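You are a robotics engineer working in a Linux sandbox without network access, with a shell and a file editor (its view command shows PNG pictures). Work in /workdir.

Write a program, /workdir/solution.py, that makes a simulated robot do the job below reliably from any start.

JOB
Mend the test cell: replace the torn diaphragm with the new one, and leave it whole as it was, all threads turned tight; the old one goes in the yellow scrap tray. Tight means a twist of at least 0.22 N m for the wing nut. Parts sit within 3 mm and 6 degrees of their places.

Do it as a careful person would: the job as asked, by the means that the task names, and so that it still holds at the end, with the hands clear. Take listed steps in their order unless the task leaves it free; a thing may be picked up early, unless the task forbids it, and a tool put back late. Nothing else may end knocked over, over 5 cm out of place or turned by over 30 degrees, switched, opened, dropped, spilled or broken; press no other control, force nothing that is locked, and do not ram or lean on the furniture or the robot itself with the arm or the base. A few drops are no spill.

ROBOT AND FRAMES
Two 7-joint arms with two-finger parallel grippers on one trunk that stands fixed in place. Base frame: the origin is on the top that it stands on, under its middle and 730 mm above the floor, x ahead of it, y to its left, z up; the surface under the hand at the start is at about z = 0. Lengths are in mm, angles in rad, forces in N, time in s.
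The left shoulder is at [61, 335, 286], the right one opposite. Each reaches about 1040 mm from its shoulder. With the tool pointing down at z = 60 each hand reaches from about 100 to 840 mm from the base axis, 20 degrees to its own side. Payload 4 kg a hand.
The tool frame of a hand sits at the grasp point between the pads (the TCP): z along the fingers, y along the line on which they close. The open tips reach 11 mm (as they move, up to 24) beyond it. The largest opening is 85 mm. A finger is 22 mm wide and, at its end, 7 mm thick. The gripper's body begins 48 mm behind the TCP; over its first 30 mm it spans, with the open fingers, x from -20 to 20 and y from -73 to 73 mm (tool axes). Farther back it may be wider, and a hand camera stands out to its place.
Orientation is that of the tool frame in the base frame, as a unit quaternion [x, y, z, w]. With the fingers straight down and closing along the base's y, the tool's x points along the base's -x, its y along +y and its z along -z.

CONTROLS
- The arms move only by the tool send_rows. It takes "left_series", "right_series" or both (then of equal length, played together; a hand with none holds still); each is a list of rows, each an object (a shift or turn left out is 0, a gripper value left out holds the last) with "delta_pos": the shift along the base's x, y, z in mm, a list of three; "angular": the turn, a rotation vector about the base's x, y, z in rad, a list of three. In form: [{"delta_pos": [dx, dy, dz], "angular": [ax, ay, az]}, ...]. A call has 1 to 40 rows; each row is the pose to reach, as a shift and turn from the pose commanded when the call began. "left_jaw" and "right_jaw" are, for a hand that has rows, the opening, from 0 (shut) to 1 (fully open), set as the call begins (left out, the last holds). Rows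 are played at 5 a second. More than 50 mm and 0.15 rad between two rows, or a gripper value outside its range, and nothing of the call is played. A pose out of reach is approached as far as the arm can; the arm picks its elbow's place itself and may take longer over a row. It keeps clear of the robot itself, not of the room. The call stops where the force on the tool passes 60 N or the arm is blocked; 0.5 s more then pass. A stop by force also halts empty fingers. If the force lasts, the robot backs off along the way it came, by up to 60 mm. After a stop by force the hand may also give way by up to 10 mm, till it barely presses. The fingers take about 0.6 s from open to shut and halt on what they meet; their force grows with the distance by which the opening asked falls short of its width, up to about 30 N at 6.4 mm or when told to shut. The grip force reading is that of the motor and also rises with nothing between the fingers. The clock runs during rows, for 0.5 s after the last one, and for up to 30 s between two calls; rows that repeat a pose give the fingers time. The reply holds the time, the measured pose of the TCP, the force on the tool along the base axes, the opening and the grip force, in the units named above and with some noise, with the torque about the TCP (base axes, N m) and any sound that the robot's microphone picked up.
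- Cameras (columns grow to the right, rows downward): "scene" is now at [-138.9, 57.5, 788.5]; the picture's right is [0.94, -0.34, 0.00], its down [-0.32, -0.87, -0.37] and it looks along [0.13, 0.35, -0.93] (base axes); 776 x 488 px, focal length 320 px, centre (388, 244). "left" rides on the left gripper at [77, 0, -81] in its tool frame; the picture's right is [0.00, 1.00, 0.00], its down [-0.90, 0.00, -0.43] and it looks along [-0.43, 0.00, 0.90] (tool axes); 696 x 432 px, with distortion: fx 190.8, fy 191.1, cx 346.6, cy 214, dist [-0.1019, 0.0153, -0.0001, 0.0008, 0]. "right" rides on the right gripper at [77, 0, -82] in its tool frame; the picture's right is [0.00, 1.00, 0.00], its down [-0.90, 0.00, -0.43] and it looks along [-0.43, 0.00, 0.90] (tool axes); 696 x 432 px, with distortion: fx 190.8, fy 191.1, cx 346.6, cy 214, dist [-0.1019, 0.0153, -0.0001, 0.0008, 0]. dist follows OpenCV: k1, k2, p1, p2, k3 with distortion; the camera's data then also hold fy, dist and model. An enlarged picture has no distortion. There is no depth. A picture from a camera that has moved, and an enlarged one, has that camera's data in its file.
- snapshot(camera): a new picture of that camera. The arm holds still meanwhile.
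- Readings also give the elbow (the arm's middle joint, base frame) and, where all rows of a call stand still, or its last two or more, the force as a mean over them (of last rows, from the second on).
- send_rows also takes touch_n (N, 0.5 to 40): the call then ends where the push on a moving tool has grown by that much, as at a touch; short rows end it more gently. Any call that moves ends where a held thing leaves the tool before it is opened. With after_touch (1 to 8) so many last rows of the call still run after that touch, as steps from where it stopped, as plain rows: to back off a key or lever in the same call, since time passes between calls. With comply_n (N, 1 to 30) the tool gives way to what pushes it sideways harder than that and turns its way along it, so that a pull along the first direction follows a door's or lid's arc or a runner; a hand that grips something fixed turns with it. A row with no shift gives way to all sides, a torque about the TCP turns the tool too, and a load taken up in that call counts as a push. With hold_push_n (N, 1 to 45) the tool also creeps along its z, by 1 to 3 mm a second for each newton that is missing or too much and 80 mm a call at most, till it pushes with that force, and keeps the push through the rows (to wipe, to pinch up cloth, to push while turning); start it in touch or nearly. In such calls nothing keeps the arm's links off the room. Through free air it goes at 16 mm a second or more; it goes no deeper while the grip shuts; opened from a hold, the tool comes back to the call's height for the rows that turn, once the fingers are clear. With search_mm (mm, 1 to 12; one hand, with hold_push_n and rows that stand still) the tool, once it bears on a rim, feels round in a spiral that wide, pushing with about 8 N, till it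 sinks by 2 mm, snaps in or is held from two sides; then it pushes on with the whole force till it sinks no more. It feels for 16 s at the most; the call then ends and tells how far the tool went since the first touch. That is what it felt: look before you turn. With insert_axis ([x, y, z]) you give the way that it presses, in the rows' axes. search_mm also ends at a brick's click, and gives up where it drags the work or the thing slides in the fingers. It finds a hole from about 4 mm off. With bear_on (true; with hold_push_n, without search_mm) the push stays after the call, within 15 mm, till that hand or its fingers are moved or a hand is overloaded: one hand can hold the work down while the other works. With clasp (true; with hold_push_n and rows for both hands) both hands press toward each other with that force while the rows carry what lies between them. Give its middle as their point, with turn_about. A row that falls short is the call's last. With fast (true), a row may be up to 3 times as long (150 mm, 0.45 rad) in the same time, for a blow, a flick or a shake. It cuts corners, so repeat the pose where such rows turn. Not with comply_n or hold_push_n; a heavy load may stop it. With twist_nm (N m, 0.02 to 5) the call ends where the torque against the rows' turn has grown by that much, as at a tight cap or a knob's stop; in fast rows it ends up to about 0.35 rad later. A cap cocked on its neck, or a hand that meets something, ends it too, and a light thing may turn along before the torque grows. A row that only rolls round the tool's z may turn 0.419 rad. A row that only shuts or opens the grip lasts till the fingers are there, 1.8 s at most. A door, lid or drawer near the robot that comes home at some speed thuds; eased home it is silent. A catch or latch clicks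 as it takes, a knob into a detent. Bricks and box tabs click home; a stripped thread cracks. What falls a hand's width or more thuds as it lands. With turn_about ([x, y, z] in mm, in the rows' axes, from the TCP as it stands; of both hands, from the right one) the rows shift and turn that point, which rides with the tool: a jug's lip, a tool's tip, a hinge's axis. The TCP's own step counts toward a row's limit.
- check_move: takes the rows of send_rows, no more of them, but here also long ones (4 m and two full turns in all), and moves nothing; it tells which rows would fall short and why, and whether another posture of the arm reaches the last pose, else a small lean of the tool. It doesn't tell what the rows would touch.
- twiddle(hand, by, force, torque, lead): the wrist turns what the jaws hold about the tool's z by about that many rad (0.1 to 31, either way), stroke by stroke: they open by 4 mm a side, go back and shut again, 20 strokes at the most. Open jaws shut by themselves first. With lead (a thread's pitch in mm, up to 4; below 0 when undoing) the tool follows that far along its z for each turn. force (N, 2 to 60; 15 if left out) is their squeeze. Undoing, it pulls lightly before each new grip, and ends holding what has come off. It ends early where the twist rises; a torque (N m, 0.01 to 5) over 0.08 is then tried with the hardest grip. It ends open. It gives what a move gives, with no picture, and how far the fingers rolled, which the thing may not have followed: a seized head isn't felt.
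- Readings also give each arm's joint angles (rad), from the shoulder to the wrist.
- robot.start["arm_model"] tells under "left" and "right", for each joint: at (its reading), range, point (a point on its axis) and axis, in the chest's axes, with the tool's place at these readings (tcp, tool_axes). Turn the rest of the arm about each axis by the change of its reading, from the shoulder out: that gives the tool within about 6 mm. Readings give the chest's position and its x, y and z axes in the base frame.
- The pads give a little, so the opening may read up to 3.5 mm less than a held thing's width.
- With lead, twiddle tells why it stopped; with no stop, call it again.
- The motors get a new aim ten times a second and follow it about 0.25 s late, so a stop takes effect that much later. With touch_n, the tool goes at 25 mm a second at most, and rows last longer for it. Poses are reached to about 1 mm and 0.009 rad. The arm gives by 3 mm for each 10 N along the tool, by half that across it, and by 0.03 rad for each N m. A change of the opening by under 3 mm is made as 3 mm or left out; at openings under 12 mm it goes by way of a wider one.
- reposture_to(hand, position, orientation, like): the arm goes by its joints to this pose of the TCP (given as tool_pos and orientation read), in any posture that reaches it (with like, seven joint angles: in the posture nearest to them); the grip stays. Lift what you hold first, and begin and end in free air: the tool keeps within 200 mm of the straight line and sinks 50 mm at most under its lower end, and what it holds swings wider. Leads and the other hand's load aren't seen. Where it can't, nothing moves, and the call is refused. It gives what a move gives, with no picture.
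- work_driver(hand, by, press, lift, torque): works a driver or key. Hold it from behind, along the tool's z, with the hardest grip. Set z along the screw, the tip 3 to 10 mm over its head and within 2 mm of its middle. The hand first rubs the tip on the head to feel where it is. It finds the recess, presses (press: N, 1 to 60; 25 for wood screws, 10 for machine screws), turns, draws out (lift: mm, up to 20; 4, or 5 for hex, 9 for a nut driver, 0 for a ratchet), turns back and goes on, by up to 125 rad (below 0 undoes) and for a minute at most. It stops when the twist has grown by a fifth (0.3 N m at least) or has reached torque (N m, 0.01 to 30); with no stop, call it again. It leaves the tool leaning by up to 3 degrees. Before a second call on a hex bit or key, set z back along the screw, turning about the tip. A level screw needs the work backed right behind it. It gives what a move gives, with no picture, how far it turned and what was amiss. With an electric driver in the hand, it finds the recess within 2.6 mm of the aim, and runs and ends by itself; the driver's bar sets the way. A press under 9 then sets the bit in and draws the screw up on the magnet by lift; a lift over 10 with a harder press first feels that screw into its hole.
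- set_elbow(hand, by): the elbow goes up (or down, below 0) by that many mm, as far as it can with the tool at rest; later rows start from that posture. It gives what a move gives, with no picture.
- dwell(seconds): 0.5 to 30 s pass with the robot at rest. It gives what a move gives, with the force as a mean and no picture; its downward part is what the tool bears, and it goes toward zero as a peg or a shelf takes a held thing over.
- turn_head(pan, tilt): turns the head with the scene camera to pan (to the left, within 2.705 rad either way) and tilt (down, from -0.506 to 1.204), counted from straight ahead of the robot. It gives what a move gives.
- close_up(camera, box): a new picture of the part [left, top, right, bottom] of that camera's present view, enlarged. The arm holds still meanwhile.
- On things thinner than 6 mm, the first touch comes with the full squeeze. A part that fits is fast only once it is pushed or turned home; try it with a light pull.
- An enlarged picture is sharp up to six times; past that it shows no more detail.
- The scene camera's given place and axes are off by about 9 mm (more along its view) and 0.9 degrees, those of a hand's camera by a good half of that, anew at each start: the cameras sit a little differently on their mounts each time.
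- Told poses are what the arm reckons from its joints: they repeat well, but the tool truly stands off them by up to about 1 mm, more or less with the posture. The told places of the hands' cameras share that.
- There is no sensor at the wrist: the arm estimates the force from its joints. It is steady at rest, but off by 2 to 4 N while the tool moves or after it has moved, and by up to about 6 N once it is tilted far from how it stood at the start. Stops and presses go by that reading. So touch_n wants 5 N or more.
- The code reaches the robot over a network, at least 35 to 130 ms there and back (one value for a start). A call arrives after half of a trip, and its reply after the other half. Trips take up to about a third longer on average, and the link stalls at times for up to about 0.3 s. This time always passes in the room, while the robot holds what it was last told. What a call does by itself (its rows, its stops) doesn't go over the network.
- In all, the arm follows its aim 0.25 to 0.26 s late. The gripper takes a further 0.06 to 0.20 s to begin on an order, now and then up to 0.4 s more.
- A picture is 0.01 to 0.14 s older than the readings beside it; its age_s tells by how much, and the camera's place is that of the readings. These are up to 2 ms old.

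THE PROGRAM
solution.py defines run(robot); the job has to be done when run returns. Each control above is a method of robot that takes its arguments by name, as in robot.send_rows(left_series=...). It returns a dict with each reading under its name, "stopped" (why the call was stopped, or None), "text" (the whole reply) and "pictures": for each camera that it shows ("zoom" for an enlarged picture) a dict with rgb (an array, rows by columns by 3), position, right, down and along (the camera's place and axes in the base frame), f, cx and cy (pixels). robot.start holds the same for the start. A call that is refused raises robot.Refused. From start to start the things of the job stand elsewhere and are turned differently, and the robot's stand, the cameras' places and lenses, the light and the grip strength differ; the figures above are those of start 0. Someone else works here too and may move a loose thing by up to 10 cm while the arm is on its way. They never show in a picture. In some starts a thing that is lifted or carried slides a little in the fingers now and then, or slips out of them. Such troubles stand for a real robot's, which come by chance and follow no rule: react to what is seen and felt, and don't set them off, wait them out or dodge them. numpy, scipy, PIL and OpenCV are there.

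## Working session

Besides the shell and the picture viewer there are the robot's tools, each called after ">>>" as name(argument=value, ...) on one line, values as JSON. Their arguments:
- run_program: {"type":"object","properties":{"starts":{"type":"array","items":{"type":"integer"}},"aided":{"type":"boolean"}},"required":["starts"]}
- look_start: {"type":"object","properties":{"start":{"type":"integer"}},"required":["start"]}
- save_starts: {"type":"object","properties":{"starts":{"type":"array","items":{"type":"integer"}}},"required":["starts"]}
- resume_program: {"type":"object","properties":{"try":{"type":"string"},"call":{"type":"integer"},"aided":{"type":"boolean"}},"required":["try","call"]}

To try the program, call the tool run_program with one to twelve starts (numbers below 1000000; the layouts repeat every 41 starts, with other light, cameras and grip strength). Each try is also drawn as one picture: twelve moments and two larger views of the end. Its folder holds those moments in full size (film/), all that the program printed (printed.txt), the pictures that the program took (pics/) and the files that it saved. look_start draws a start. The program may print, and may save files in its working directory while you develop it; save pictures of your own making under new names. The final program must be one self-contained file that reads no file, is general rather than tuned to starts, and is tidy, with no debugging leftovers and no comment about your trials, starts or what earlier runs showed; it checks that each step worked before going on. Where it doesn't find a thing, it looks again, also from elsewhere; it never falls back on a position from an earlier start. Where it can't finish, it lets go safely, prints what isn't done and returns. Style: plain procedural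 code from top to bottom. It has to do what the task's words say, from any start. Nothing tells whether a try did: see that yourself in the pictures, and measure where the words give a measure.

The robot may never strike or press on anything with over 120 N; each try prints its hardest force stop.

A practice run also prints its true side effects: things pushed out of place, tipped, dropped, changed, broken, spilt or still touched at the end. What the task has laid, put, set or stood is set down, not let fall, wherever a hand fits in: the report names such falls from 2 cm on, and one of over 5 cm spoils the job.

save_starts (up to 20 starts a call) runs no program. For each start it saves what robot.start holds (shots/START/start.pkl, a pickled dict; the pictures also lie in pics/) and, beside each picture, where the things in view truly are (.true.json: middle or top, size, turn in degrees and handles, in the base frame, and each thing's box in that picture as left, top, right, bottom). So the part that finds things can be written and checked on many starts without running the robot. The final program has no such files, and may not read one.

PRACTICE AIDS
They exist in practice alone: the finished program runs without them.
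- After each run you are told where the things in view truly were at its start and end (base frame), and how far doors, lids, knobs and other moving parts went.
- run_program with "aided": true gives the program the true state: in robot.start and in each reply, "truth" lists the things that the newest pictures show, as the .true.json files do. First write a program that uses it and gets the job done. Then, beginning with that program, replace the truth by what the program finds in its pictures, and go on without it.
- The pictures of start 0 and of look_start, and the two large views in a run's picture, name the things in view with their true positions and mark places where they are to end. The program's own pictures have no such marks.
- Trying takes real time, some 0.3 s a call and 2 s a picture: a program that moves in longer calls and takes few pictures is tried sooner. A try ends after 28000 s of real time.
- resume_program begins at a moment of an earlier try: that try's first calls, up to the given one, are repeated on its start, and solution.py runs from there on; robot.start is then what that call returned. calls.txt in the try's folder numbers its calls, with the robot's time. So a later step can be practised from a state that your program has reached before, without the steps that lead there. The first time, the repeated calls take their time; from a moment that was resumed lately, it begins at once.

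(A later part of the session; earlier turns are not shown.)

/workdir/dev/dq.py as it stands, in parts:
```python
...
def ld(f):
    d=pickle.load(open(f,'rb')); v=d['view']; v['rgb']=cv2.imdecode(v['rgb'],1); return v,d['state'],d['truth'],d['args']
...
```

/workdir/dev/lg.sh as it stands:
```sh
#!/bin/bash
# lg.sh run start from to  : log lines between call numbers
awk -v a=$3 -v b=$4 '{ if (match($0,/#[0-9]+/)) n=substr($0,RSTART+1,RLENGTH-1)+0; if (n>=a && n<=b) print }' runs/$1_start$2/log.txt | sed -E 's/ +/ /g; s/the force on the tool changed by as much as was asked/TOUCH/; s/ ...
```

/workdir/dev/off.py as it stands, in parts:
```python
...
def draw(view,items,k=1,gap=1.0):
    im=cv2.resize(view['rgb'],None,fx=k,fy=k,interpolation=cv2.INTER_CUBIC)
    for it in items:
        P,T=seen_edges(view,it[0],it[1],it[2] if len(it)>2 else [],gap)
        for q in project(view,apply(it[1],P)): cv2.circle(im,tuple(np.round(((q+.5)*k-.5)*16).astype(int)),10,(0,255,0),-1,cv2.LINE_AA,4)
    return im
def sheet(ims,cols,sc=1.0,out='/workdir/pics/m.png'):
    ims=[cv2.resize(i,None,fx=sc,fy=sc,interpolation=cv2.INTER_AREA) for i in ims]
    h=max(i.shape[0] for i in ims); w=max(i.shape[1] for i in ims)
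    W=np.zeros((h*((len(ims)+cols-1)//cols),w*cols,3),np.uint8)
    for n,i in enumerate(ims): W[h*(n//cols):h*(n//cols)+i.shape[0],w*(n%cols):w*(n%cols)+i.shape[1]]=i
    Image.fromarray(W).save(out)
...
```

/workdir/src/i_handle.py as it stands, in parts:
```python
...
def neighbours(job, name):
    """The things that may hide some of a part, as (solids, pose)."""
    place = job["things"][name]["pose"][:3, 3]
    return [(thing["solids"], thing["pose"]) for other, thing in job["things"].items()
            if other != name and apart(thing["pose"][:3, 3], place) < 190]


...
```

```bash
cd /workdir && dev/lg.sh 024 20 276 430 230
```

```text
 < plan_taking ['cover'] #277 (([183.52, 308.51, 39. , 0.78, 0. ]), ([183.28, 309.07, 39. , 0.79, 0. ])) checks 2 cpu 0.1
 #278 send1 t494 [183. 308.6 138.6] az44.9 F [0.5, -2.1, -1.4] Tz -0.1 o 65.7 e507 j3 -0.57 j7 -0.82 
 < locate ['cover'] #279 0.0 q [0.21, 0.2, 0.22] at [183.52 308.51 0. ] err [3.52 3.51 0. ] yaw 44.8 true -135.0 tilt 0/0.0 cpu 2.1
 #281 send1 t497 [182.8 309.1 150. ] az44.9 F [0.2, -0.1, -2.6] Tz -0.12 o 65.7 e509 j3 -0.57 j7 -0.82 
 #282 send8 t499 [196. 259.6 239.9] az104.5 F [1.4, -1.1, -1.6] Tz -0.12 o 85.2 e555 j3 -0.81 j7 0.17 
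 < strays ['cover'] #283 True [([150., 277.])] cpu 0.3
 < locate ['cover'] #284 0.45 q [0.45, 0.39, 0.26] at [180.68 306.86 0. ] err [0.68 1.86 0. ] yaw 44.6 true -135.0 tilt 0/0.0 cpu 9.4
 < locate ['cover'] #285 0.44 q [0.44, 0.4, 0.24] at [180.62 306.89 0. ] err [0.62 1.89 0. ] yaw 44.5 true -135.0 tilt 0/0.0 cpu 8.8
 #286 CHK 12 [180.68 303.36 138. ] az45 lean0 right hand would fall short: row 3, 4, 5, 6, 7, 8, 9, 10, 11, 12 (row 3: the arm would meet the robot's body; short by 32.0 mm and 0.297 rad; another posture of the arm reaches the las
 < plan_taking ['cover'] #288 (([180.68, 306.86, 39. , 0.52, 0. ]), ([183.28, 309.07, 39. , 0.53, -0. ])) checks 3 cpu 0.1
 #289 send11 t523 [180.8 307.3 139.2] az29.8 F [0.2, -1.1, -1.9] Tz -0.11 o 65.1 e509 j3 -0.53 j7 -1.07 
 < locate ['cover'] #290 0.34 q [0.34, 0.23, 0.17] at [183.86 306.65 -0. ] err [ 3.86 1.65 -0. ] yaw 44.7 true -135.0 tilt 0/0.0 cpu 1.3
 #291 send2 t526 [183.7 306.4 69.3] az29.7 F [-0.3, -1.3, -0.6] Tz 0.06 o 65.1 e486 j3 -0.50 j7 -1.10 
 #292 send3 t527 [184.1 306.6 58.2] az29.7 F [0.0, 0.8, -1.3] Tz 0.24 o 65.1 e482 j3 -0.49 j7 -1.10 {'touch_n': 12} 
 #293 send4 t528 [184.2 306.5 38.9] az30.3 F [-1.4, -1.9, -2.5] Tz 0.3 o 65.1 e472 j3 -0.49 j7 -1.10 {'touch_n': 12} 
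 #294 send3 t530 [183.9 306.5 39.3] az30.3 F [-0.8, -2.4, -1.9] Tz 0.32 o 43.2 e472 j3 -0.49 j7 -1.10 
 #295 TRUTH hose plug [511.0, 598.0, 8.0] yaw 103.0 tilt 90
 < note_grip ['cover'] #295 False in hand [-0.04 0. 39.3 ] n510 cpu 0.2
 #296 send3 t531 [183.8 305.9 137.5] az30.3 F [0.6, -2.8, -4.6] Tz 0.08 o 43.2 e509 j3 -0.53 j7 -1.07 
 < pick ['cover', 'parking'] #296 True checks 6 cpu 25.4
 > bring ['cover', 'parking'] #296
 #298 send1 t534 [183. 309.7 138. ] az30.3 F [1.4, -0.1, -4.6] Tz 0.07 o 43.2 e508 j3 -0.53 j7 -1.07 
 > lower_onto [] #298
 < measure_sag [] #299 False cover in hand [-0.04 -0. 38.8 ] err [4.03 1.74 0.2 ] yaw 44.7 true -135.0 tilt 0/0.1 cpu 0.1
 #300 send2 t535 [183.8 309.3 59.1] az30.2 F [0.1, -1.6, -2.8] Tz 0.06 o 43.2 e481 j3 -0.50 j7 -1.09 
 #301 send2 t536 [183.4 308.5 52.2] az30.7 F [-0.8, -1.0, -3.3] Tz 0.13 o 43.2 e475 j3 -0.50 j7 -1.08 {'touch_n': 12} 
 #302 send2 t537 [183.3 308.9 45. ] az30.7 F [-0.7, -0.1, -4.7] Tz 0.28 o 43.2 e472 j3 -0.49 j7 -1.08 {'touch_n': 12} 
 #303 send9 t539 [183.3 309.3 39.4] az30.7 F [-0.2, -1.1, -4.5] Tz 0.17 o 43.2 e469 j3 -0.49 j7 -1.08 {'touch_n': 6} STOP 8 : TOUCH; the commanded pose now lies on the row's line, as far along as the tool got
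 < lower_onto [] #303 True off goal [-0.15 0.1 0.6 ] cpu 0.1
 < bring ['cover', 'parking'] #303 [183.28 309.07 0. ] checks 1 cpu 1.5
 > release ['cover'] #303
 #304 send3 t540 [183.2 309.4 39.3] az30.7 F [-0.2, -1.1, -2.5] Tz 0.17 o 65.7 e469 j3 -0.49 j7 -1.08 
 #305 send3 t542 [183.1 309.3 138.2] az30.7 F [-0.6, -0.8, -1.6] Tz -0.06 o 65.7 e509 j3 -0.50 j7 -1.05 
 < locate ['cover'] #306 0.4 q [0.34, 0.4, 0.34] at [183.07 308.8 -0. ] err [ 3.07 1.8 -0. ] yaw 45.1 true -135.0 tilt 0/0.0 cpu 2.1
 < release ['cover'] #306 True cpu 2.1
 < carry ['cover', 'parking'] #306 False checks 18 cpu 55.9
 > carry ['spring cap', 'parking'] #306
 > pick ['spring cap', 'parking'] #306
 < plan_taking ['spring cap'] #308 (([154.77, 153.55, 99.5 , 0.78, 0. ]), ([ 23.93, 136.06, 29.5 , 1.05, 0. ])) checks 2 cpu 0.1
 #309 send6 t547 [155. 154.4 137.9] az44.7 F [-0.5, -1.8, -0.6] Tz 0.05 o 50.4 e611 j3 -0.62 j7 -0.97 
 #310 send1 t549 [154.8 152.2 134.4] az44.7 F [-0.8, 0.2, -1.2] Tz -0.12 o 50.4 e611 j3 -0.61 j7 -0.97 
 < locate ['spring cap'] #311 0.25 q [0.2, 0.2, 0.25] at [162.44 160.19 70. ] err [ 6.44 5.19 -0. ] yaw 44.9 true -135.0 tilt 0/0.0 cpu 0.3
 < plan_taking ['spring cap'] #313 (([162.44, 160.19, 99.5 , 0.78, 0. ]), ([ 23.93, 136.06, 29.5 , 1.05, 0. ])) checks 2 cpu 0.1
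 #314 send1 t551 [162.3 160.5 134.4] az45.2 F [0.7, -1.9, -2.5] Tz 0.09 o 50.4 e606 j3 -0.61 j7 -0.95 
 < locate ['spring cap'] #315 0.33 q [0.3, 0.33, 0.29] at [169.55 167.1 70. ] err [13.55 12.1 -0. ] yaw 44.9 true -135.0 tilt 0/0.0 cpu 0.3
 < plan_taking ['spring cap'] #317 (([169.55, 167.1 , 99.5 , 0.78, 0. ]), ([ 23.93, 136.06, 29.5 , 1.05, 0. ])) checks 2 cpu 0.1
 #318 send1 t553 [169.9 167.1 134.5] az44.7 F [-1.3, -0.7, -1.0] Tz 0.03 o 50.4 e603 j3 -0.61 j7 -0.94 
 < locate ['spring cap'] #319 0.36 q [0.32, 0.28, 0.36] at [167.81 165.4 70. ] err [11.81 10.4 -0. ] yaw 44.9 true -135.0 tilt 0/0.0 cpu 0.3
 #320 send1 t554 [167.3 166.3 130.4] az45.3 F [-0.2, -1.7, -1.5] Tz 0.11 o 50.4 e601 j3 -0.60 j7 -0.94 
 #321 send3 t555 [167.9 164.8 119. ] az44.8 F [1.7, -2.3, -1.0] Tz -0.02 o 50.4 e598 j3 -0.59 j7 -0.95 {'touch_n': 12} 
 #322 send4 t556 [168.2 165.1 99.3] az44.8 F [-0.3, -0.2, -1.1] Tz 0.25 o 50.4 e590 j3 -0.57 j7 -0.96 {'touch_n': 12} 
 #323 send3 t558 [167.6 165.4 99.7] az44.8 F [-0.7, -0.2, -0.9] Tz 0.2 o 30.0 e590 j3 -0.57 j7 -0.97 
 < note_grip ['spring cap'] #324 False in hand [ 0.17 -0. 29.7 ] n197 cpu 0.1
 #325 send1 t559 [167.5 165.3 134.2] az44.8 F [-1.0, -0.6, -2.2] Tz 0.13 o 30.0 e602 j3 -0.62 j7 -0.95 
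 < pick ['spring cap', 'parking'] #325 True checks 6 cpu 3.0
 > bring ['spring cap', 'parking'] #325
 #327 send4 t561 [ 24.2 135.8 117.4] az60.3 F [1.3, -0.7, -1.8] Tz 0.1 o 30.0 e613 j3 -0.66 j7 -1.04 
 > lower_onto [] #327
 < measure_sag [] #328 False spring cap in hand [ 0.17 -0. 29.7 ] err [ 8.35 14.02 -0.3 ] yaw 60.4 true -121.0 tilt 0/0.3 cpu 0.1
 #329 send2 t562 [ 23.6 135.9 49.6] az59.7 F [0.4, -0.3, -0.3] Tz -0.08 o 30.0 e580 j3 -0.59 j7 -1.12 
 #330 send2 t563 [ 23.9 136.2 43. ] az59.6 F [0.2, -0.8, -0.9] Tz 0.16 o 30.0 e578 j3 -0.58 j7 -1.14 {'touch_n': 12} 
 #331 send2 t564 [ 23.4 135.9 34.9] az60.1 F [0.0, -0.5, -1.6] Tz 0.14 o 30.0 e574 j3 -0.57 j7 -1.14 {'touch_n': 12} 
 #332 send8 t566 [ 23.5 135.8 29.7] az60.3 F [-0.8, 0.1, -1.6] Tz 0.17 o 30.0 e571 j3 -0.56 j7 -1.14 {'touch_n': 6} STOP 8 : TOUCH; the commanded pose now lies on the row's line, as far along as the tool got
 < lower_onto [] #332 True off goal [-0.29 -0.09 0. ] cpu 0.1
 < bring ['spring cap', 'parking'] #332 [ 23.93 136.06 0. ] checks 1 cpu 0.7
 > release ['spring cap'] #332
 #333 send3 t568 [ 23.5 135.8 29.7] az60.3 F [-0.8, 0.2, -2.0] Tz 0.17 o 49.5 e571 j3 -0.56 j7 -1.14 
 #334 send2 t569 [ 23.8 136.2 117.9] az60.3 F [1.0, -1.7, -2.0] Tz 0.01 o 49.5 e612 j3 -0.66 j7 -1.04 
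 #335 TRUTH spring cap [16.0, 122.0, 8.0] yaw -121.0 tilt 0
 < locate ['spring cap'] #335 0.0 q [0.13, 0.13, 0.11] at [ 23.64 135.98 0. ] err [ 7.64 13.98 0. ] yaw 60.4 true -121.0 tilt 0/0.0 cpu 0.3
 < release ['spring cap'] #335 False cpu 0.3
 > pick ['spring cap', 'parking'] #335
 < plan_taking ['spring cap'] #337 (([ 23.64, 135.98, 29.5 , 1.05, 0. ]), ([ 23.93, 136.06, 29.5 , 1.05, 0. ])) checks 2 cpu 0.1
 #338 send1 t571 [ 23.3 135.4 117.4] az59.7 F [-0.1, -0.1, -1.1] Tz -0.02 o 49.5 e612 j3 -0.66 j7 -1.04 
 < locate ['spring cap'] #339 0.0 q [0.12, 0.11, 0.1] at [ 23.64 135.98 0. ] err [ 7.64 13.98 0. ] yaw 60.4 true -121.0 tilt 0/0.0 cpu 0.3
 #341 send1 t572 [ 23.8 135.5 150.3] az59.7 F [-0.8, 0.6, -1.1] Tz -0.03 o 49.5 e625 j3 -0.68 j7 -1.01 
 #342 send3 t574 [ -2. 92.9 239.4] az59.7 F [-0.4, -0.9, -1.3] Tz 0.09 o 85.2 e665 j3 -0.79 j7 -1.00 
 < strays ['spring cap'] #343 True [([-161., -42.]), ([ 12., 120.])] cpu 0.2
 < locate ['spring cap'] #344 0.28 q [0.28, 0.16, 0.16] at [ 15.65 122.33 0. ] err [-0.35 0.33 0. ] yaw 60.4 true -121.0 tilt 0/0.0 cpu 0.3
 < locate ['spring cap'] #345 0.34 q [0.34, 0.22, 0.2] at [ 15.18 121.46 0. ] err [-0.82 -0.54 0. ] yaw -0.0 true -121.0 tilt 0/0.0 cpu 0.3
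 < plan_taking ['spring cap'] #347 (([ 15.18, 121.46, 29.5 , 1.05, 0. ]), ([ 23.93, 136.06, 29.5 , 1.05, 0. ])) checks 2 cpu 0.1
 #348 send3 t577 [ 15.1 121.3 117.3] az59.8 F [-0.5, -0.6, -1.6] Tz -0.12 o 50.4 e618 j3 -0.66 j7 -1.07 
 < locate ['spring cap'] #349 0.25 q [0.22, 0.24, 0.25] at [ 15.58 117.34 0. ] err [-0.42 -4.66 0. ] yaw -0.0 true -121.0 tilt 0/0.0 cpu 0.2
 < plan_taking ['spring cap'] #351 (([ 15.58, 117.34, 29.5 , 1.05, 0. ]), ([ 23.93, 136.06, 29.5 , 1.05, 0. ])) checks 2 cpu 0.0
 #352 send1 t578 [ 16.3 118. 117.7] az59.8 F [-0.5, -0.4, -2.3] Tz 0.07 o 50.4 e620 j3 -0.67 j7 -1.08 
 < locate ['spring cap'] #353 0.26 q [0.26, 0.23, 0.22] at [ 15.35 121.83 0. ] err [-0.65 -0.17 0. ] yaw -0.0 true -121.0 tilt 0/0.0 cpu 0.3
 < plan_taking ['spring cap'] #355 (([ 15.35, 121.83, 29.5 , 1.05, 0. ]), ([ 23.93, 136.06, 29.5 , 1.05, 0. ])) checks 2 cpu 0.0
 #356 send1 t580 [ 14.9 121.3 117.4] az59.8 F [0.3, -0.4, -2.4] Tz 0.04 o 50.4 e619 j3 -0.66 j7 -1.09 
 < locate ['spring cap'] #357 0.0 q [0.24, 0.18, 0.24] at [ 15.35 121.83 0. ] err [-0.65 -0.17 0. ] yaw -0.0 true -121.0 tilt 0/0.0 cpu 0.3
 < plan_taking ['spring cap'] #359 (([ 15.65, 122.33, 29.5 , 1.05, 0. ]), ([ 23.93, 136.06, 29.5 , 1.05, 0. ])) checks 2 cpu 0.1
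 #360 send1 t582 [ 15.6 122.2 117.4] az59.7 F [-0.7, -1.8, -2.0] Tz 0.08 o 50.4 e618 j3 -0.67 j7 -1.07 
 < locate ['spring cap'] #361 0.0 q [0.23, 0.24, 0.19] at [ 15.65 122.33 0. ] err [-0.35 0.33 0. ] yaw 60.4 true -121.0 tilt 0/0.0 cpu 0.3
 #362 CHK 2 [-73.24 48.91 240. ] az70 lean0 right hand would fall short: row 2 (row 2: the arm would meet the robot's body; short by 52.0 mm and 0.07 rad; no clear posture reaches the last pose from here; it does with the tool tur
 #364 send1 t584 [ 16.2 123. 150.7] az59.7 F [0.9, 1.9, -1.8] Tz 0.05 o 50.4 e630 j3 -0.69 j7 -1.04 
 #365 send7 t586 [-105.7 85.9 239. ] az10.4 F [1.2, -2.1, -1.0] Tz 0.1 o 85.2 e666 j3 -0.55 j7 -1.99 
 < strays ['spring cap'] #366 True [([ 15., 120.]), ([-136., -21.])] cpu 0.2
 < locate ['spring cap'] #367 0.31 q [0.31, 0.22, 0.16] at [ 18.02 124.25 0. ] err [2.02 2.25 0. ] yaw 60.4 true -121.0 tilt 0/0.0 cpu 0.2
 < locate ['spring cap'] #368 0.36 q [0.36, 0.21, 0.23] at [ 19.03 123.88 -0. ] err [ 3.03 1.88 -0. ] yaw -0.0 true -121.0 tilt 0/0.0 cpu 0.2
 < plan_taking ['spring cap'] #370 (([ 19.03, 123.88, 29.5 , 1.05, 0. ]), ([ 23.93, 136.06, 29.5 , 1.05, -0. ])) checks 2 cpu 0.0
 #371 send7 t589 [ 18.4 124.5 117.9] az60.3 F [-1.5, -0.3, -2.1] Tz 0.09 o 50.4 e618 j3 -0.66 j7 -1.06 
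 < locate ['spring cap'] #372 0.0 q [0.24, 0.24, 0.23] at [ 19.03 123.88 -0. ] err [ 3.03 1.88 -0. ] yaw -0.0 true -121.0 tilt 0/0.0 cpu 0.3
 < plan_taking ['spring cap'] #374 (([ 18.02, 124.25, 29.5 , 1.05, 0. ]), ([ 23.93, 136.06, 29.5 , 1.05, -0. ])) checks 2 cpu 0.1
 #375 send1 t591 [ 18.4 124.3 118.4] az59.6 F [-1.2, -1.4, -2.9] Tz -0.01 o 50.4 e617 j3 -0.66 j7 -1.06 
 < locate ['spring cap'] #376 0.0 q [0.23, 0.15, 0.23] at [ 18.02 124.25 0. ] err [2.02 2.25 0. ] yaw 60.4 true -121.0 tilt 0/0.0 cpu 0.3
 #378 send1 t592 [ 17.9 124.6 149.8] az59.6 F [-0.4, -0.5, 0.1] Tz -0.01 o 50.4 e628 j3 -0.71 j7 -1.04 
 #379 send3 t594 [-38.5 170.7 239.6] az62.7 F [-1.6, -0.8, -1.4] Tz -0.16 o 85.2 e627 j3 -0.73 j7 -1.00 
 < strays ['spring cap'] #380 True [([ 12., 119.])] cpu 0.2
 < locate ['spring cap'] #381 0.3 q [0.3, 0.16, 0.24] at [ 16.43 118.77 0. ] err [ 0.43 -3.23 0. ] yaw 60.4 true -121.0 tilt 0/0.0 cpu 0.3
 < locate ['spring cap'] #382 0.3 q [0.3, 0.14, 0.23] at [ 16.3 118.83 0. ] err [ 0.3 -3.17 0. ] yaw 0.0 true -121.0 tilt 0/0.0 cpu 0.3
 < plan_taking ['spring cap'] #384 (([ 16.43, 118.77, 29.5 , 1.05, 0. ]), ([ 23.93, 136.06, 29.5 , 1.05, -0. ])) checks 2 cpu 0.1
 #385 send4 t597 [ 16.4 119. 117.6] az60.1 F [0.4, -1.7, -1.5] Tz 0.27 o 50.4 e618 j3 -0.68 j7 -1.08 
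 < locate ['spring cap'] #386 0.0 q [0.25, 0.15, 0.24] at [ 16.43 118.77 0. ] err [ 0.43 -3.23 0. ] yaw 60.4 true -121.0 tilt 0/0.0 cpu 0.2
 < plan_taking ['spring cap'] #388 (([ 16.3 , 118.83, 29.5 , 1.05, 0. ]), ([ 23.93, 136.06, 29.5 , 1.05, 0. ])) checks 2 cpu 0.0
 #389 send1 t599 [ 16.2 118.9 117.6] az60.1 F [-0.1, -0.9, -0.6] Tz 0.02 o 50.4 e618 j3 -0.68 j7 -1.08 
 < locate ['spring cap'] #390 0.0 q [0.23, 0.24, 0.15] at [ 16.3 118.83 0. ] err [ 0.3 -3.17 0. ] yaw 0.0 true -121.0 tilt 0/0.0 cpu 0.3
 #392 send1 t600 [ 16. 118.6 149.9] az60.1 F [0.3, -0.6, -1.9] Tz 0.01 o 50.4 e630 j3 -0.71 j7 -1.04 
 #393 send4 t601 [ 33.8 14.8 239.6] az54.4 F [-1.5, -0.8, -1.5] Tz 0.16 o 85.2 e694 j3 -0.84 j7 -0.93 
 < strays ['spring cap'] #394 True [([ 15., 121.]), ([ 67., -56.])] cpu 0.2
 < locate ['spring cap'] #395 0.32 q [0.32, 0.21, 0.22] at [ 13.89 124.82 0. ] err [-2.11 2.82 0. ] yaw 60.4 true -121.0 tilt 0/0.0 cpu 0.3
 < locate ['spring cap'] #396 0.33 q [0.33, 0.19, 0.2] at [ 13.95 124.84 0. ] err [-2.05 2.84 0. ] yaw 146.3 true -121.0 tilt 0/0.0 cpu 0.3
 < locate ['spring cap'] #397 0.0 q [0.16, 0.06, 0.1] at [ 67.46 -56.2 0. ] err [ 51.46 -178.2 -0. ] yaw 77.5 true -121.0 tilt 0/0.0 cpu 0.2
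 < plan_taking ['spring cap'] #399 (([ 13.95, 124.84, 29.5 , 1.05, 0. ]), ([ 23.93, 136.06, 29.5 , 1.05, -0. ])) checks 2 cpu 0.0
 #400 send4 t605 [ 14.4 125.7 117. ] az59.7 F [0.6, 0.0, -0.8] Tz 0.08 o 50.4 e614 j3 -0.68 j7 -1.08 
 < locate ['spring cap'] #401 0.0 q [0.23, 0.23, 0.24] at [ 13.95 124.84 0. ] err [-2.05 2.84 0. ] yaw 146.3 true -121.0 tilt 0/0.0 cpu 0.3
 < plan_taking ['spring cap'] #403 (([ 13.89, 124.82, 29.5 , 1.05, 0. ]), ([ 23.93, 136.06, 29.5 , 1.05, 0. ])) checks 2 cpu 0.1
 #404 send1 t607 [ 14.4 125.5 117.9] az59.8 F [0.9, 0.0, 0.2] Tz 0.05 o 50.4 e616 j3 -0.68 j7 -1.08 
 < locate ['spring cap'] #405 0.26 q [0.26, 0.25, 0.24] at [ 16.06 120.82 0. ] err [ 0.06 -1.18 0. ] yaw 60.4 true -121.0 tilt 0/0.0 cpu 0.3
 < plan_taking ['spring cap'] #407 (([ 16.06, 120.82, 29.5 , 1.05, 0. ]), ([ 23.93, 136.06, 29.5 , 1.05, 0. ])) checks 2 cpu 0.1
 #408 send1 t608 [ 16.3 119.7 117.7] az60.3 F [-0.3, -1.0, -2.0] Tz 0.16 o 50.4 e618 j3 -0.68 j7 -1.08 
 < locate ['spring cap'] #409 0.0 q [0.25, 0.25, 0.24] at [ 16.06 120.82 0. ] err [ 0.06 -1.18 0. ] yaw 60.4 true -121.0 tilt 0/0.0 cpu 0.2
 #411 send1 t610 [ 15.9 119.6 150. ] az60.1 F [-1.0, -0.1, -1.2] Tz -0.1 o 50.4 e630 j3 -0.71 j7 -1.04 
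 #412 send3 t611 [ 72. 138.1 240.6] az50.3 F [0.2, 0.1, -0.2] Tz 0.02 o 85.2 e649 j3 -0.74 j7 -0.99 
 < strays ['spring cap'] #413 True [([ 13., 121.]), ([-192., -50.]), ([142., 45.])] cpu 0.2
 < locate ['spring cap'] #414 0.31 q [0.31, 0.23, 0.17] at [ 10.68 120.7 0. ] err [-5.32 -1.3 0. ] yaw 60.4 true -121.0 tilt 0/0.0 cpu 0.2
 < locate ['spring cap'] #415 0.0 q [0.23, 0.21, 0.22] at [ 12.99 120.55 0. ] err [-3.01 -1.45 0. ] yaw 45.0 true -121.0 tilt 0/0.0 cpu 0.2
 < locate ['spring cap'] #416 0.0 q [0.1, 0.1, 0.1] at [141.62 44.94 0. ] err [125.62 -77.06 0. ] yaw 139.4 true -121.0 tilt 0/0.0 cpu 0.2
 < plan_taking ['spring cap'] #418 (([ 10.68, 120.7 , 29.5 , 1.05, 0. ]), ([ 23.93, 136.06, 29.5 , 1.05, -0. ])) checks 2 cpu 0.0
 #419 send4 t614 [ 10.7 120.4 116. ] az59.7 F [-1.0, -1.1, -1.3] Tz 0.26 o 50.4 e617 j3 -0.67 j7 -1.09 
 < locate ['spring cap'] #420 0.26 q [0.26, 0.22, 0.23] at [ 16.52 121.35 0. ] err [ 0.52 -0.65 0. ] yaw 60.4 true -121.0 tilt 0/0.0 cpu 0.2
 < plan_taking ['spring cap'] #422 (([ 16.52, 121.35, 29.5 , 1.05, 0. ]), ([ 23.93, 136.06, 29.5 , 1.05, -0. ])) checks 2 cpu 0.0
 #423 send1 t616 [ 15.5 121.7 118.5] az59.7 F [-0.2, -0.6, -1.3] Tz 0.15 o 50.4 e617 j3 -0.68 j7 -1.08 
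 < locate ['spring cap'] #424 0.0 q [0.24, 0.25, 0.24] at [ 16.52 121.35 0. ] err [ 0.52 -0.65 0. ] yaw 60.4 true -121.0 tilt 0/0.0 cpu 0.3
 PRINT Stopped: the spring cap was not found within reach. Not done: open the cell; put the torn diaphragm in the tray; fit the new diaphragm; put the cell together; tighten the wing nuts.
 > clear_away [] #424
 #425 send3 t618 [ 15.6 121.7 118.4] az59.7 F [-0.2, -0.7, -1.3] Tz 0.16 o 70.5 e617 j3 -0.67 j7 -1.08 
 #426 send3 t619 [ 15.9 120.8 220.7] az59.7 F [-0.5, -0.6, -2.4] Tz -0.08 o 70.5 e650 j3 -0.77 j7 -0.98 
 < clear_away [] #426 False cpu 0.0
```

```bash
cd /workdir && dev/lg.sh 024 36 468 535 230
```

```text
 #468 send1 t667 [-103.9 202.6 117.4] az75.0 F [1.7, -0.7, 0.2] Tz -0.02 o 49.9 e553 j3 -0.76 j7 -1.00 
 < locate ['spring'] #469 0.53 q [0.52, 0.47, 0.53] at [-104.09 202.36 0. ] err [-1.09 0.36 0. ] yaw 13.8 true -105.0 tilt 0/0.0 cpu 1.1
 #470 send2 t670 [-104.4 202.6 65.7] az75.0 F [0.1, 0.3, 0.2] Tz 0.07 o 49.9 e530 j3 -0.73 j7 -1.05 
 #471 send3 t671 [-103.3 202.6 55.9] az75.0 F [0.5, 0.4, 0.8] Tz 0.05 o 49.9 e524 j3 -0.72 j7 -1.05 {'touch_n': 12} 
 #472 send5 t672 [-104.4 201.7 34.6] az75.0 F [1.2, -0.2, 1.3] Tz 0.0 o 49.9 e514 j3 -0.70 j7 -1.07 {'touch_n': 12} 
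 #473 send3 t674 [-104.2 202.3 35.2] az75.0 F [1.3, -0.6, 1.1] Tz -0.09 o 32.0 e515 j3 -0.70 j7 -1.07 
 < note_grip ['spring'] #474 False in hand [-0.01 0. 35.2 ] n651 cpu 0.1
 #475 send2 t675 [-104.7 201.8 118.3] az75.0 F [1.3, 0.1, 0.3] Tz -0.11 o 20.8 e552 j3 -0.78 j7 -1.02 STOP 2 : the held thing left the tool
 < pick ['spring', 'seat'] #475 True checks 2 cpu 1.2
 > bring ['spring', 'seat'] #475
 #477 send12 t678 [189.1 262.1 118.1] az45.0 F [0.2, 0.4, 0.1] Tz 0.06 o 0.0 e529 j3 -0.66 j7 -0.91 
 PRINT The spring has slipped out of the fingers.
 < bring ['spring', 'seat'] #477 False checks 1 cpu 0.0
 > pick ['spring', 'seat'] #477
 < plan_taking ['spring'] #479 (([189.94, 262.18, 80.5 , 0.78, 0. ]), ([189.94, 262.18, 80.5 , 0.78, 0. ])) checks 2 cpu 0.1
 #480 send1 t680 [190.5 262.2 117.4] az45.0 F [0.5, 0.9, -0.1] Tz 0.1 o 50.6 e529 j3 -0.66 j7 -0.91 
 < locate ['spring'] #481 0.0 q [0.23, 0.21, 0.22] at [189.94 262.18 45. ] cpu 1.5
 #483 send1 t682 [190.5 262.8 150.7] az45.0 F [1.3, 0.7, -0.2] Tz 0.02 o 50.6 e541 j3 -0.67 j7 -0.89 
 #484 send4 t684 [153.8 227.7 239.7] az42.7 F [2.2, 0.2, -0.1] Tz 0.02 o 85.1 e593 j3 -0.71 j7 -0.97 
 #485 TRUTH spring [-36.0, 169.0, 19.0] yaw -105.0 tilt 165
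 < strays ['spring'] #485 True [([-36., 159.])] cpu 0.2
 < locate ['spring'] #486 0.25 q [0.24, 0.25, 0.25] at [195.79 263.91 45. ] err [231.79 94.91 41. ] yaw 43.7 true -105.0 tilt 165/0.0 cpu 2.3
 < plan_taking ['spring'] #488 (([195.79, 263.91, 80.5 , 0.78, 0. ]), ([189.94, 262.18, 80.5 , 0.78, -0. ])) checks 2 cpu 0.0
 #489 send4 t688 [195. 263.9 117.4] az44.5 F [0.0, 1.1, 0.0] Tz -0.02 o 50.6 e525 j3 -0.67 j7 -0.90 
 < locate ['spring'] #490 0.0 q [0.21, 0.2, 0.2] at [195.79 263.91 45. ] err [231.79 94.91 41. ] yaw 43.7 true -105.0 tilt 165/0.0 cpu 1.5
 #492 send1 t690 [195. 263.3 150.3] az44.5 F [1.8, -0.8, -0.5] Tz -0.05 o 50.6 e538 j3 -0.67 j7 -0.88 
 #493 send6 t692 [ 78.1 185. 239.3] az49.8 F [1.3, -0.3, 0.3] Tz -0.09 o 85.1 e620 j3 -0.76 j7 -1.02 
 #494 TRUTH square bung [-185.0, -55.0, 9.0] yaw -125.0 tilt 0
 < strays ['spring'] #494 True [([-38., 161.])] cpu 0.2
 < locate ['spring'] #495 0.28 q [0.27, 0.28, 0.27] at [188.15 256.57 45. ] err [224.15 87.57 41. ] yaw -172.1 true -105.0 tilt 165/0.0 cpu 2.3
 < plan_taking ['spring'] #497 (([188.15, 256.57, 80.5 , 0.78, 0. ]), ([189.94, 262.18, 80.5 , 0.78, -0. ])) checks 2 cpu 0.0
 #498 send6 t697 [187.9 256.3 118. ] az45.3 F [0.9, -0.7, 1.0] Tz 0.04 o 50.6 e533 j3 -0.66 j7 -0.90 
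 < locate ['spring'] #499 0.0 q [0.22, 0.21, 0.2] at [188.15 256.57 45. ] err [224.15 87.57 41. ] yaw -172.1 true -105.0 tilt 165/0.0 cpu 1.2
 #501 send1 t699 [187.5 255.5 149.9] az45.2 F [1.3, -1.0, -0.3] Tz -0.01 o 50.6 e547 j3 -0.67 j7 -0.89 
 #502 send5 t701 [190.5 152.6 240.3] az36.7 F [1.3, 0.1, -0.4] Tz 0.03 o 85.1 e632 j3 -0.73 j7 -0.99 
 < strays ['spring'] #503 True [] cpu 0.2
 < locate ['spring'] #504 0.0 q [0.21, 0.21, 0.19] at [189.94 262.18 45. ] err [225.94 93.18 41. ] yaw -16.2 true -105.0 tilt 165/0.0 cpu 2.1
 #506 send5 t705 [192.9 309.8 238.8] az40.6 F [1.5, -0.2, 0.5] Tz 0.02 o 85.1 e514 j3 -0.64 j7 -0.83 
 < strays ['spring'] #507 True [([-37., 157.])] cpu 0.2
 < locate ['spring'] #508 0.0 q [0.21, 0.2, 0.23] at [189.94 262.18 45. ] err [225.94 93.18 41. ] yaw -16.2 true -105.0 tilt 165/0.0 cpu 2.2
 #510 send3 t708 [266.3 234.8 240.9] az32.4 F [0.6, 0.0, 0.7] Tz -0.03 o 85.1 e571 j3 -0.65 j7 -0.91 
 < strays ['spring'] #511 True [([-34., 165.])] cpu 0.2
 < locate ['spring'] #512 0.0 q [0.21, 0.2, 0.2] at [189.94 262.18 45. ] err [225.94 93.18 41. ] yaw -16.2 true -105.0 tilt 165/0.0 cpu 1.9
 #514 send5 t713 [115.7 108.3 240.9] az44.0 F [1.7, -0.1, -1.1] Tz 0.01 o 85.1 e656 j3 -0.83 j7 -1.04 
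 #515 TRUTH square bung [-90.0, -148.0, 9.0] yaw -141.0 tilt 0
 #515 TRUTH blanking plug [-231.0, -7.0, 12.0] yaw -138.0 tilt 0
 < strays ['spring'] #515 True [([-36., 167.])] cpu 0.2
 < locate ['spring'] #516 0.0 q [0.22, 0.21, 0.22] at [189.94 262.18 45. ] err [225.94 93.18 41. ] yaw -16.2 true -105.0 tilt 165/0.0 cpu 2.6
 #517 CHK 4 [ 3.38 219.82 240. ] az58 lean0 right hand would fall short: row 4 (row 4: the arm would meet the other arm; short by 14.0 mm and 0.017 rad; no clear posture reaches the last pose from here; it does with the tool turne
 #519 send4 t718 [263.2 119.6 241.4] az27.2 F [0.5, 0.4, -0.3] Tz -0.03 o 85.1 e637 j3 -0.72 j7 -0.99 
 < strays ['spring'] #520 True [([255., 217.])] cpu 0.2
 < locate ['spring'] #521 0.0 q [0.19, 0.19, 0.16] at [189.94 262.18 45. ] cpu 2.6
 < locate ['spring'] #522 0.0 q [0.06, 0.06, 0.06] at [254.67 217. 0. ] cpu 2.9
 #524 send6 t727 [ 5.1 139.1 241.1] az58.4 F [1.2, -1.1, -1.0] Tz 0.01 o 85.1 e639 j3 -0.85 j7 -1.05 
 < strays ['spring'] #525 True [([-37., 163.])] cpu 0.2
 < locate ['spring'] #526 0.0 q [0.19, 0.18, 0.21] at [189.94 262.18 45. ] err [225.94 93.18 41. ] yaw -16.2 true -105.0 tilt 165/0.0 cpu 1.2
 #528 send3 t730 [-33.9 218.2 239.6] az61.5 F [1.2, 0.0, 0.2] Tz 0.02 o 85.1 e592 j3 -0.79 j7 -1.01 
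 < strays ['spring'] #529 True [([-40., 164.])] cpu 0.2
 < locate ['spring'] #530 0.0 q [0.17, 0.16, 0.16] at [189.94 262.18 45. ] err [225.94 93.18 41. ] yaw -16.2 true -105.0 tilt 165/0.0 cpu 2.6
 PRINT Stopped: the spring was not found within reach. Not done: put the cell together; tighten the wing nuts.
 > clear_away [] #530
 #531 send3 t734 [-33.7 217.7 239.8] az61.5 F [1.4, -0.3, 0.2] Tz 0.0 o 85.1 e593 j3 -0.79 j7 -1.01 
 < clear_away [] #531 False cpu 0.0
```

```bash
cd /workdir && cat dev/dq.py; cat dev/q.py; python3 dev/q.py 024; cat dev/mp.py; ls runs/024_start20/pics | head -5; ls runs/024_start20/*.pkl | head -50
```

```text
exec(open('/workdir/dev/off.py').read())
def ld(f):
    d=pickle.load(open(f,'rb')); v=d['view']; v['rgb']=cv2.imdecode(v['rgb'],1); return v,d['state'],d['truth'],d['args']
if __name__=='__main__':
  ims=[]
  for s in (0,1,5,6,7,10,13,14,35):
    n=0
    for f in sorted(glob.glob('/workdir/runs/023_start%d/v*locate.pkl'%s)):
        v,job,truth,a=ld(f)
        if 'diaph' not in a[0] or job['things'][a[0]]['pose'][2,3]<30: continue
        n+=1
        if n>3: break
        th=job['things'][a[0]]; t=[x for x in truth if x['name']==a[0]]
        out=[]
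        for others in (neighbours(job,a[0]),[([block(-83,83,-36,36,5,38.9)],job['things']['cell']['pose'])]):
            fits=sorted([refine(v,DIAPHRAGM,p,others,[2,2,0,0,0,0]) for p in search(v,DIAPHRAGM,[th['pose']],others,grid(9,.75),.75,count=3,gap=1.5)],key=lambda f:-f[1])
            out.append('%s d%s'%([round(f[1],2) for f in fits],fits[0][0][:2,3]-seat_of(job,a[0])[:2,3]))
        print(s,a[0],out, np.array(t[0]['centre'][:2])-seat_of(job,a[0])[:2,3] if t else '')
        if s in (14,5,0): ims.append(draw(v,[(DIAPHRAGM,fits[0][0],others)],1,2.5))
  sheet(ims,4,0.8)
import re,glob,sys,collections
import numpy as np
D=collections.defaultdict(list)
for f in sorted(glob.glob('/workdir/runs/%s_start*/log.txt'%sys.argv[1])):
    s=f.split('start')[1].split('/')[0]
    for l in open(f):
        m=re.search(r"< locate \['(.*?)'\] #(\d+) (\w+) q \[(.*?)\] at \[(.*?)\] (err \[(.*?)\])?",l)
        if m and m.group(4):
            q=sorted([float(x) for x in m.group(4).split(',')])[::-1]; at=np.fromstring(m.group(5),sep=' ')
            e=np.hypot(*np.fromstring(m.group(7),sep=' ')[:2]) if m.group(7) else -1
            D[m.group(1).replace('first ','').replace('second ',''),'cell' if at[2]>20 else 'bench'].append((q[0],q[1] if len(q)>1 else 0,round(float(e),1),s+'#'+m.group(2)))
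for k in sorted(D):
    v=sorted(D[k]); print(k,len(v),'med',v[len(v)//2][0],'max2nd',max(x[1] for x in v),'maxerr',max((x[2],x[3]) for x in v),v[:4])
exec(open('/workdir/dev/off.py').read())
def loadjob(d,which=-1,pat='s*'):
    job=pickle.load(open(sorted(glob.glob(d+'/'+pat+'.pkl'))[which],'rb')); job.update(pickle.load(open(d+'/maps.pkl','rb'))); return job
def mapim(job,extra=[],half=330):
    g=job['ground']; im=np.where((g>0)[...,None],np.stack([120+g/2.2,60+0*g,60+0*g],-1),(215,215,215)).astype(np.uint8)
    for n,t in job['things'].items():
        f=footprint(job["places"],t["solids"],t["pose"])>0
        im[f]={'cell':(60,60,60),'tray':(220,200,0),'cover':(0,120,200),'new diaphragm':(255,0,0)}.get(n,(0,150,0))
    r=np.linalg.norm(job['places']-job['bases']['right'],axis=2)
    for R in (300,500,700,750): im[np.abs(r-R)<1]=(0,0,255)
    im=cv2.resize(im,None,fx=2,fy=2,interpolation=cv2.INTER_NEAREST)
    for p,c in extra: cv2.circle(im,tuple(int(v*2) for v in on_map(job['places'],np.array(p,float)[None])[0]),3,c,-1)
    im=im[420-half:420+half,420-half:420+half]
    return np.ascontiguousarray(im)
if __name__=='__main__':
    ims=[]
    for s in sys.argv[2:]:
        job=loadjob('/workdir/runs/%s_start%s'%(sys.argv[1],s)); im=mapim(job)
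        cv2.putText(im,s,(10,30),0,1,(255,255,255),2); ims.append(im)
    print(job['places'][0,0],job['places'][0,-1],job['places'][-1,0])
    sheet(ims,3,0.8)
000_left.json
000_left.png
000_right.json
000_right.png
000_scene.json
runs/024_start20/maps.pkl
runs/024_start20/s0055_reach_nut.pkl
runs/024_start20/s0055_unscrew.pkl
runs/024_start20/s0121_carry.pkl
runs/024_start20/s0151_reach_nut.pkl
runs/024_start20/s0151_unscrew.pkl
runs/024_start20/s0218_carry.pkl
runs/024_start20/s0228_carry.pkl
runs/024_start20/s0306_carry.pkl
runs/024_start20/s0424_clear_away.pkl
runs/024_start20/v0058_locate.pkl
runs/024_start20/v0118_note_grip.pkl
runs/024_start20/v0124_measure_sag.pkl
runs/024_start20/v0131_locate.pkl
runs/024_start20/v0135_locate.pkl
runs/024_start20/v0140_note_grip.pkl
runs/024_start20/v0144_measure_sag.pkl
runs/024_start20/v0151_locate.pkl
runs/024_start20/v0155_locate.pkl
runs/024_start20/v0215_note_grip.pkl
runs/024_start20/v0221_measure_sag.pkl
runs/024_start20/v0228_locate.pkl
runs/024_start20/v0236_locate.pkl
runs/024_start20/v0241_locate.pkl
runs/024_start20/v0245_locate.pkl
runs/024_start20/v0250_locate.pkl
runs/024_start20/v0254_locate.pkl
runs/024_start20/v0258_locate.pkl
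runs/024_start20/v0263_note_grip.pkl
runs/024_start20/v0268_measure_sag.pkl
runs/024_start20/v0275_locate.pkl
runs/024_start20/v0279_locate.pkl
runs/024_start20/v0284_locate.pkl
runs/024_start20/v0285_locate.pkl
runs/024_start20/v0290_locate.pkl
runs/024_start20/v0295_note_grip.pkl
runs/024_start20/v0299_measure_sag.pkl
runs/024_start20/v0306_locate.pkl
runs/024_start20/v0311_locate.pkl
runs/024_start20/v0315_locate.pkl
runs/024_start20/v0319_locate.pkl
runs/024_start20/v0324_note_grip.pkl
runs/024_start20/v0328_measure_sag.pkl
runs/024_start20/v0335_locate.pkl
runs/024_start20/v0339_locate.pkl
runs/024_start20/v0344_locate.pkl
runs/024_start20/v0345_locate.pkl
runs/024_start20/v0349_locate.pkl
runs/024_start20/v0353_locate.pkl
runs/024_start20/v0357_locate.pkl
```

```bash
cd /workdir && sed -i 's/#(\\d+) (\\w+) q/#(\\d+) ([\\w.]+) q/' dev/q.py && python3 dev/q.py 024; cat dev/off.py; cat > /tmp/a.py <<'E'
exec(open('/workdir/dev/dq.py').read().split("if __name__")[0])
ims=[]
for n in (58,228,275,311,315,319,349,353):
    v,job,truth,a=ld('/workdir/runs/024_start20/v%04d_locate.pkl'%n)
    th=job['things'][a[0]]
    ims.append(draw(v,[(th['solids'],th['pose'],neighbours(job,a[0]))],1,3))
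sheet(ims,4,1)
E
python3 /tmp/a.py
```

```text
('clamp ring', 'bench') 22 med 0.57 max2nd 0.27 maxerr (1.8, '36#367') [(0.45, 0.17, 0.4, '14#378'), (0.45, 0.21, 0.1, '14#322'), (0.51, 0.18, 1.3, '0#362'), (0.52, 0.23, 1.0, '0#413')]
('clamp ring', 'cell') 22 med 0.56 max2nd 0.32 maxerr (2.0, '36#443') [(0.48, 0.27, 0.8, '14#306'), (0.48, 0.28, 0.7, '14#394'), (0.49, 0.26, 0.8, '21#391'), (0.49, 0.28, 1.0, '21#305')]
('cover', 'bench') 27 med 0.5 max2nd 0.72 maxerr (5.0, '20#279') [(0.21, 0.21, 5.0, '20#275'), (0.22, 0.21, 5.0, '20#279'), (0.34, 0.23, 4.2, '20#290'), (0.4, 0.34, 3.6, '20#306')]
('cover', 'cell') 27 med 0.39 max2nd 0.54 maxerr (8.3, '20#258') [(0.19, 0.19, 3.6, '20#245'), (0.24, 0.15, 2.7, '20#236'), (0.28, 0.24, 3.6, '20#241'), (0.29, 0.27, 7.6, '20#254')]
('new diaphragm', 'bench') 11 med 0.56 max2nd 0.27 maxerr (1.7, '36#407') [(0.49, 0.23, 0.3, '25#355'), (0.5, 0.24, 0.4, '0#393'), (0.5, 0.24, 0.9, '21#355'), (0.51, 0.21, 0.3, '14#358')]
('new diaphragm', 'cell') 11 med 0.57 max2nd 0.35 maxerr (1.5, '24#373') [(0.39, 0.22, 0.3, '14#374'), (0.46, 0.23, 0.3, '25#371'), (0.47, 0.24, 0.7, '0#409'), (0.51, 0.31, 0.9, '18#377')]
('piston', 'bench') 26 med 0.49 max2nd 0.3 maxerr (68.3, '18#417') [(0.0, 0.0, 68.3, '18#412'), (0.01, 0.01, 68.3, '18#417'), (0.39, 0.16, 0.2, '14#399'), (0.39, 0.19, 0.1, '14#301')]
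('piston', 'cell') 22 med 0.48 max2nd 0.33 maxerr (2.0, '36#464') [(0.4, 0.24, 1.0, '14#415'), (0.41, 0.29, 1.1, '19#284'), (0.42, 0.24, 0.4, '14#285'), (0.43, 0.29, 0.8, '19#412')]
('spring', 'bench') 31 med 0.49 max2nd 0.57 maxerr (113.9, '18#459') [(0.01, 0.01, -1.0, '25#426'), (0.02, 0.01, 113.9, '18#454'), (0.02, 0.02, 99.6, '25#431'), (0.05, 0.04, 113.9, '18#459')]
('spring', 'cell') 33 med 0.44 max2nd 0.53 maxerr (250.5, '36#490') [(0.17, 0.16, 244.4, '36#530'), (0.19, 0.19, -1.0, '36#521'), (0.21, 0.19, 244.4, '36#526'), (0.21, 0.2, 244.4, '36#512')]
('spring cap', 'bench') 48 med 0.33 max2nd 0.25 maxerr (185.5, '20#397') [(0.1, 0.1, 147.4, '20#416'), (0.12, 0.11, 15.9, '20#339'), (0.13, 0.13, 15.9, '20#335'), (0.16, 0.1, 185.5, '20#397')]
('spring cap', 'cell') 24 med 0.63 max2nd 0.37 maxerr (18.2, '20#315') [(0.25, 0.2, 8.3, '20#311'), (0.33, 0.3, 18.2, '20#315'), (0.36, 0.32, 15.7, '20#319'), (0.52, 0.25, 0.5, '14#456')]
('torn diaphragm', 'bench') 11 med 0.55 max2nd 0.31 maxerr (1.5, '36#398') [(0.5, 0.2, 0.6, '14#347'), (0.5, 0.22, 1.0, '0#384'), (0.51, 0.22, 1.1, '17#345'), (0.53, 0.24, 0.3, '18#355')]
('torn diaphragm', 'cell') 11 med 0.53 max2nd 0.3 maxerr (1.4, '24#328') [(0.43, 0.21, 0.6, '14#328'), (0.47, 0.28, 0.6, '0#367'), (0.51, 0.27, 1.4, '21#327'), (0.52, 0.29, 0.9, '18#333')]
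('wing nut', 'bench') 78 med 0.44 max2nd 0.59 maxerr (163.5, '17#603') [(0.02, 0.02, 82.8, '17#558'), (0.03, 0.01, 82.8, '17#571'), (0.03, 0.02, 82.8, '17#563'), (0.03, 0.02, 82.8, '17#601')]
('wing nut', 'cell') 60 med 0.54 max2nd 0.69 maxerr (4.8, '20#58') [(0.29, 0.26, 1.7, '20#155'), (0.3, 0.3, 4.8, '20#58'), (0.32, 0.3, 1.4, '3#58'), (0.39, 0.32, 0.6, '14#56')]
import pickle,json,glob,sys,time,os
from PIL import Image
for f in sorted(glob.glob('/workdir/src/[a-z]_*.py')): exec(compile(open(f).read(),f,'exec'))
np.set_printoptions(precision=2,suppress=True,linewidth=170)
def loadpic(png):
    d=json.load(open(png[:-4]+'.json')); d={k:(np.array(v) if isinstance(v,list) else v) for k,v in d.items()}
    d['rgb']=np.array(Image.open(png).convert('RGB')); return d
def draw(view,items,k=1,gap=1.0):
    im=cv2.resize(view['rgb'],None,fx=k,fy=k,interpolation=cv2.INTER_CUBIC)
    for it in items:
        P,T=seen_edges(view,it[0],it[1],it[2] if len(it)>2 else [],gap)
        for q in project(view,apply(it[1],P)): cv2.circle(im,tuple(np.round(((q+.5)*k-.5)*16).astype(int)),10,(0,255,0),-1,cv2.LINE_AA,4)
    return im
def sheet(ims,cols,sc=1.0,out='/workdir/pics/m.png'):
    ims=[cv2.resize(i,None,fx=sc,fy=sc,interpolation=cv2.INTER_AREA) for i in ims]
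    h=max(i.shape[0] for i in ims); w=max(i.shape[1] for i in ims)
    W=np.zeros((h*((len(ims)+cols-1)//cols),w*cols,3),np.uint8)
    for n,i in enumerate(ims): W[h*(n//cols):h*(n//cols)+i.shape[0],w*(n%cols):w*(n%cols)+i.shape[1]]=i
    Image.fromarray(W).save(out)
import builtins
def fit_dims(build,d,free,items,reaches=(1,.7,.5,.4,.3),gap=1.5,posefree=(1,1,0,0,0,1),prior=2.0):
    """items: list of [view,pose,others]; fits dims + per-item pose"""
    G=globals(); d=dict(d)
    def outl(dd,eye,tape):
        it=iter(tape) if tape else None
        def myint(x):
            if it is not None: return next(it)
            tape.append(builtins.int(x)); return tape[-1]
        sol=build(dd); G['int']=myint
        try: L=[outline(s,eye,gap) for s in sol]
        finally: del G['int']
        return sol,np.concatenate([l[0] for l in L]),np.concatenate([l[1] for l in L])
    pf=[i for i in range(6) if posefree[i]]
    for reach in reaches:
        n=len(free); blocks=[]
        for v,pose,others in items:
            eye=apply(inverse(pose),v['pose'][:3,3]); tape=[]
            sol,P,T=outl(d,eye,tape)
            k=in_frame(v,project(v,apply(pose,P))); k[k]=~hidden(apply(pose,P[k]),v['pose'][:3,3],[(sol,pose)]+others+v['fingers'])
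            q,nr=edges_in_picture(v,pose,P[k],T[k]); sc=pixels_per_mm(v,pose[:3,3])
            o,w=edge_offsets(v,q,nr,reach*sc)
            J=[]
            for f in free:
                dd=dict(d); dd[f]+=1e-3
                J.append(((project(v,apply(pose,outl(dd,eye,tape)[1][k]))-q)*nr).sum(1)/1e-3)
            for i in pf:
                J.append(((project(v,apply(nudged(pose,1e-4*np.eye(6)[i],pose),P[k]))-q)*nr).sum(1)/1e-4)
            blocks.append((np.stack(J,1)/sc,o/sc,w))
        m=len(pf); N=n+m*len(items); A=np.zeros((sum(len(b[1]) for b in blocks),N)); r=0
        for j,(J,o,w) in enumerate(blocks):
            A[r:r+len(o),:n]=J[:,:n]; A[r:r+len(o),n+m*j:n+m*j+m]=J[:,n:]; r+=len(o)
        sp=np.r_[[prior]*n,np.tile([2 if i<3 else .05 for i in pf],len(items))]
        o=np.concatenate([b[1] for b in blocks]); w=np.concatenate([b[2] for b in blocks])
        st=fit_step(A,o,w,reach,np.zeros(N),sp)
        for i,f in enumerate(free): d[f]=float(d[f]+st[i])
        for j,it in enumerate(items):
            s6=np.zeros(6); s6[pf]=st[n+m*j:n+m*j+m]; it[1]=nudged(it[1],s6,it[1])
    return {k:round(v,2) for k,v in d.items()}
```

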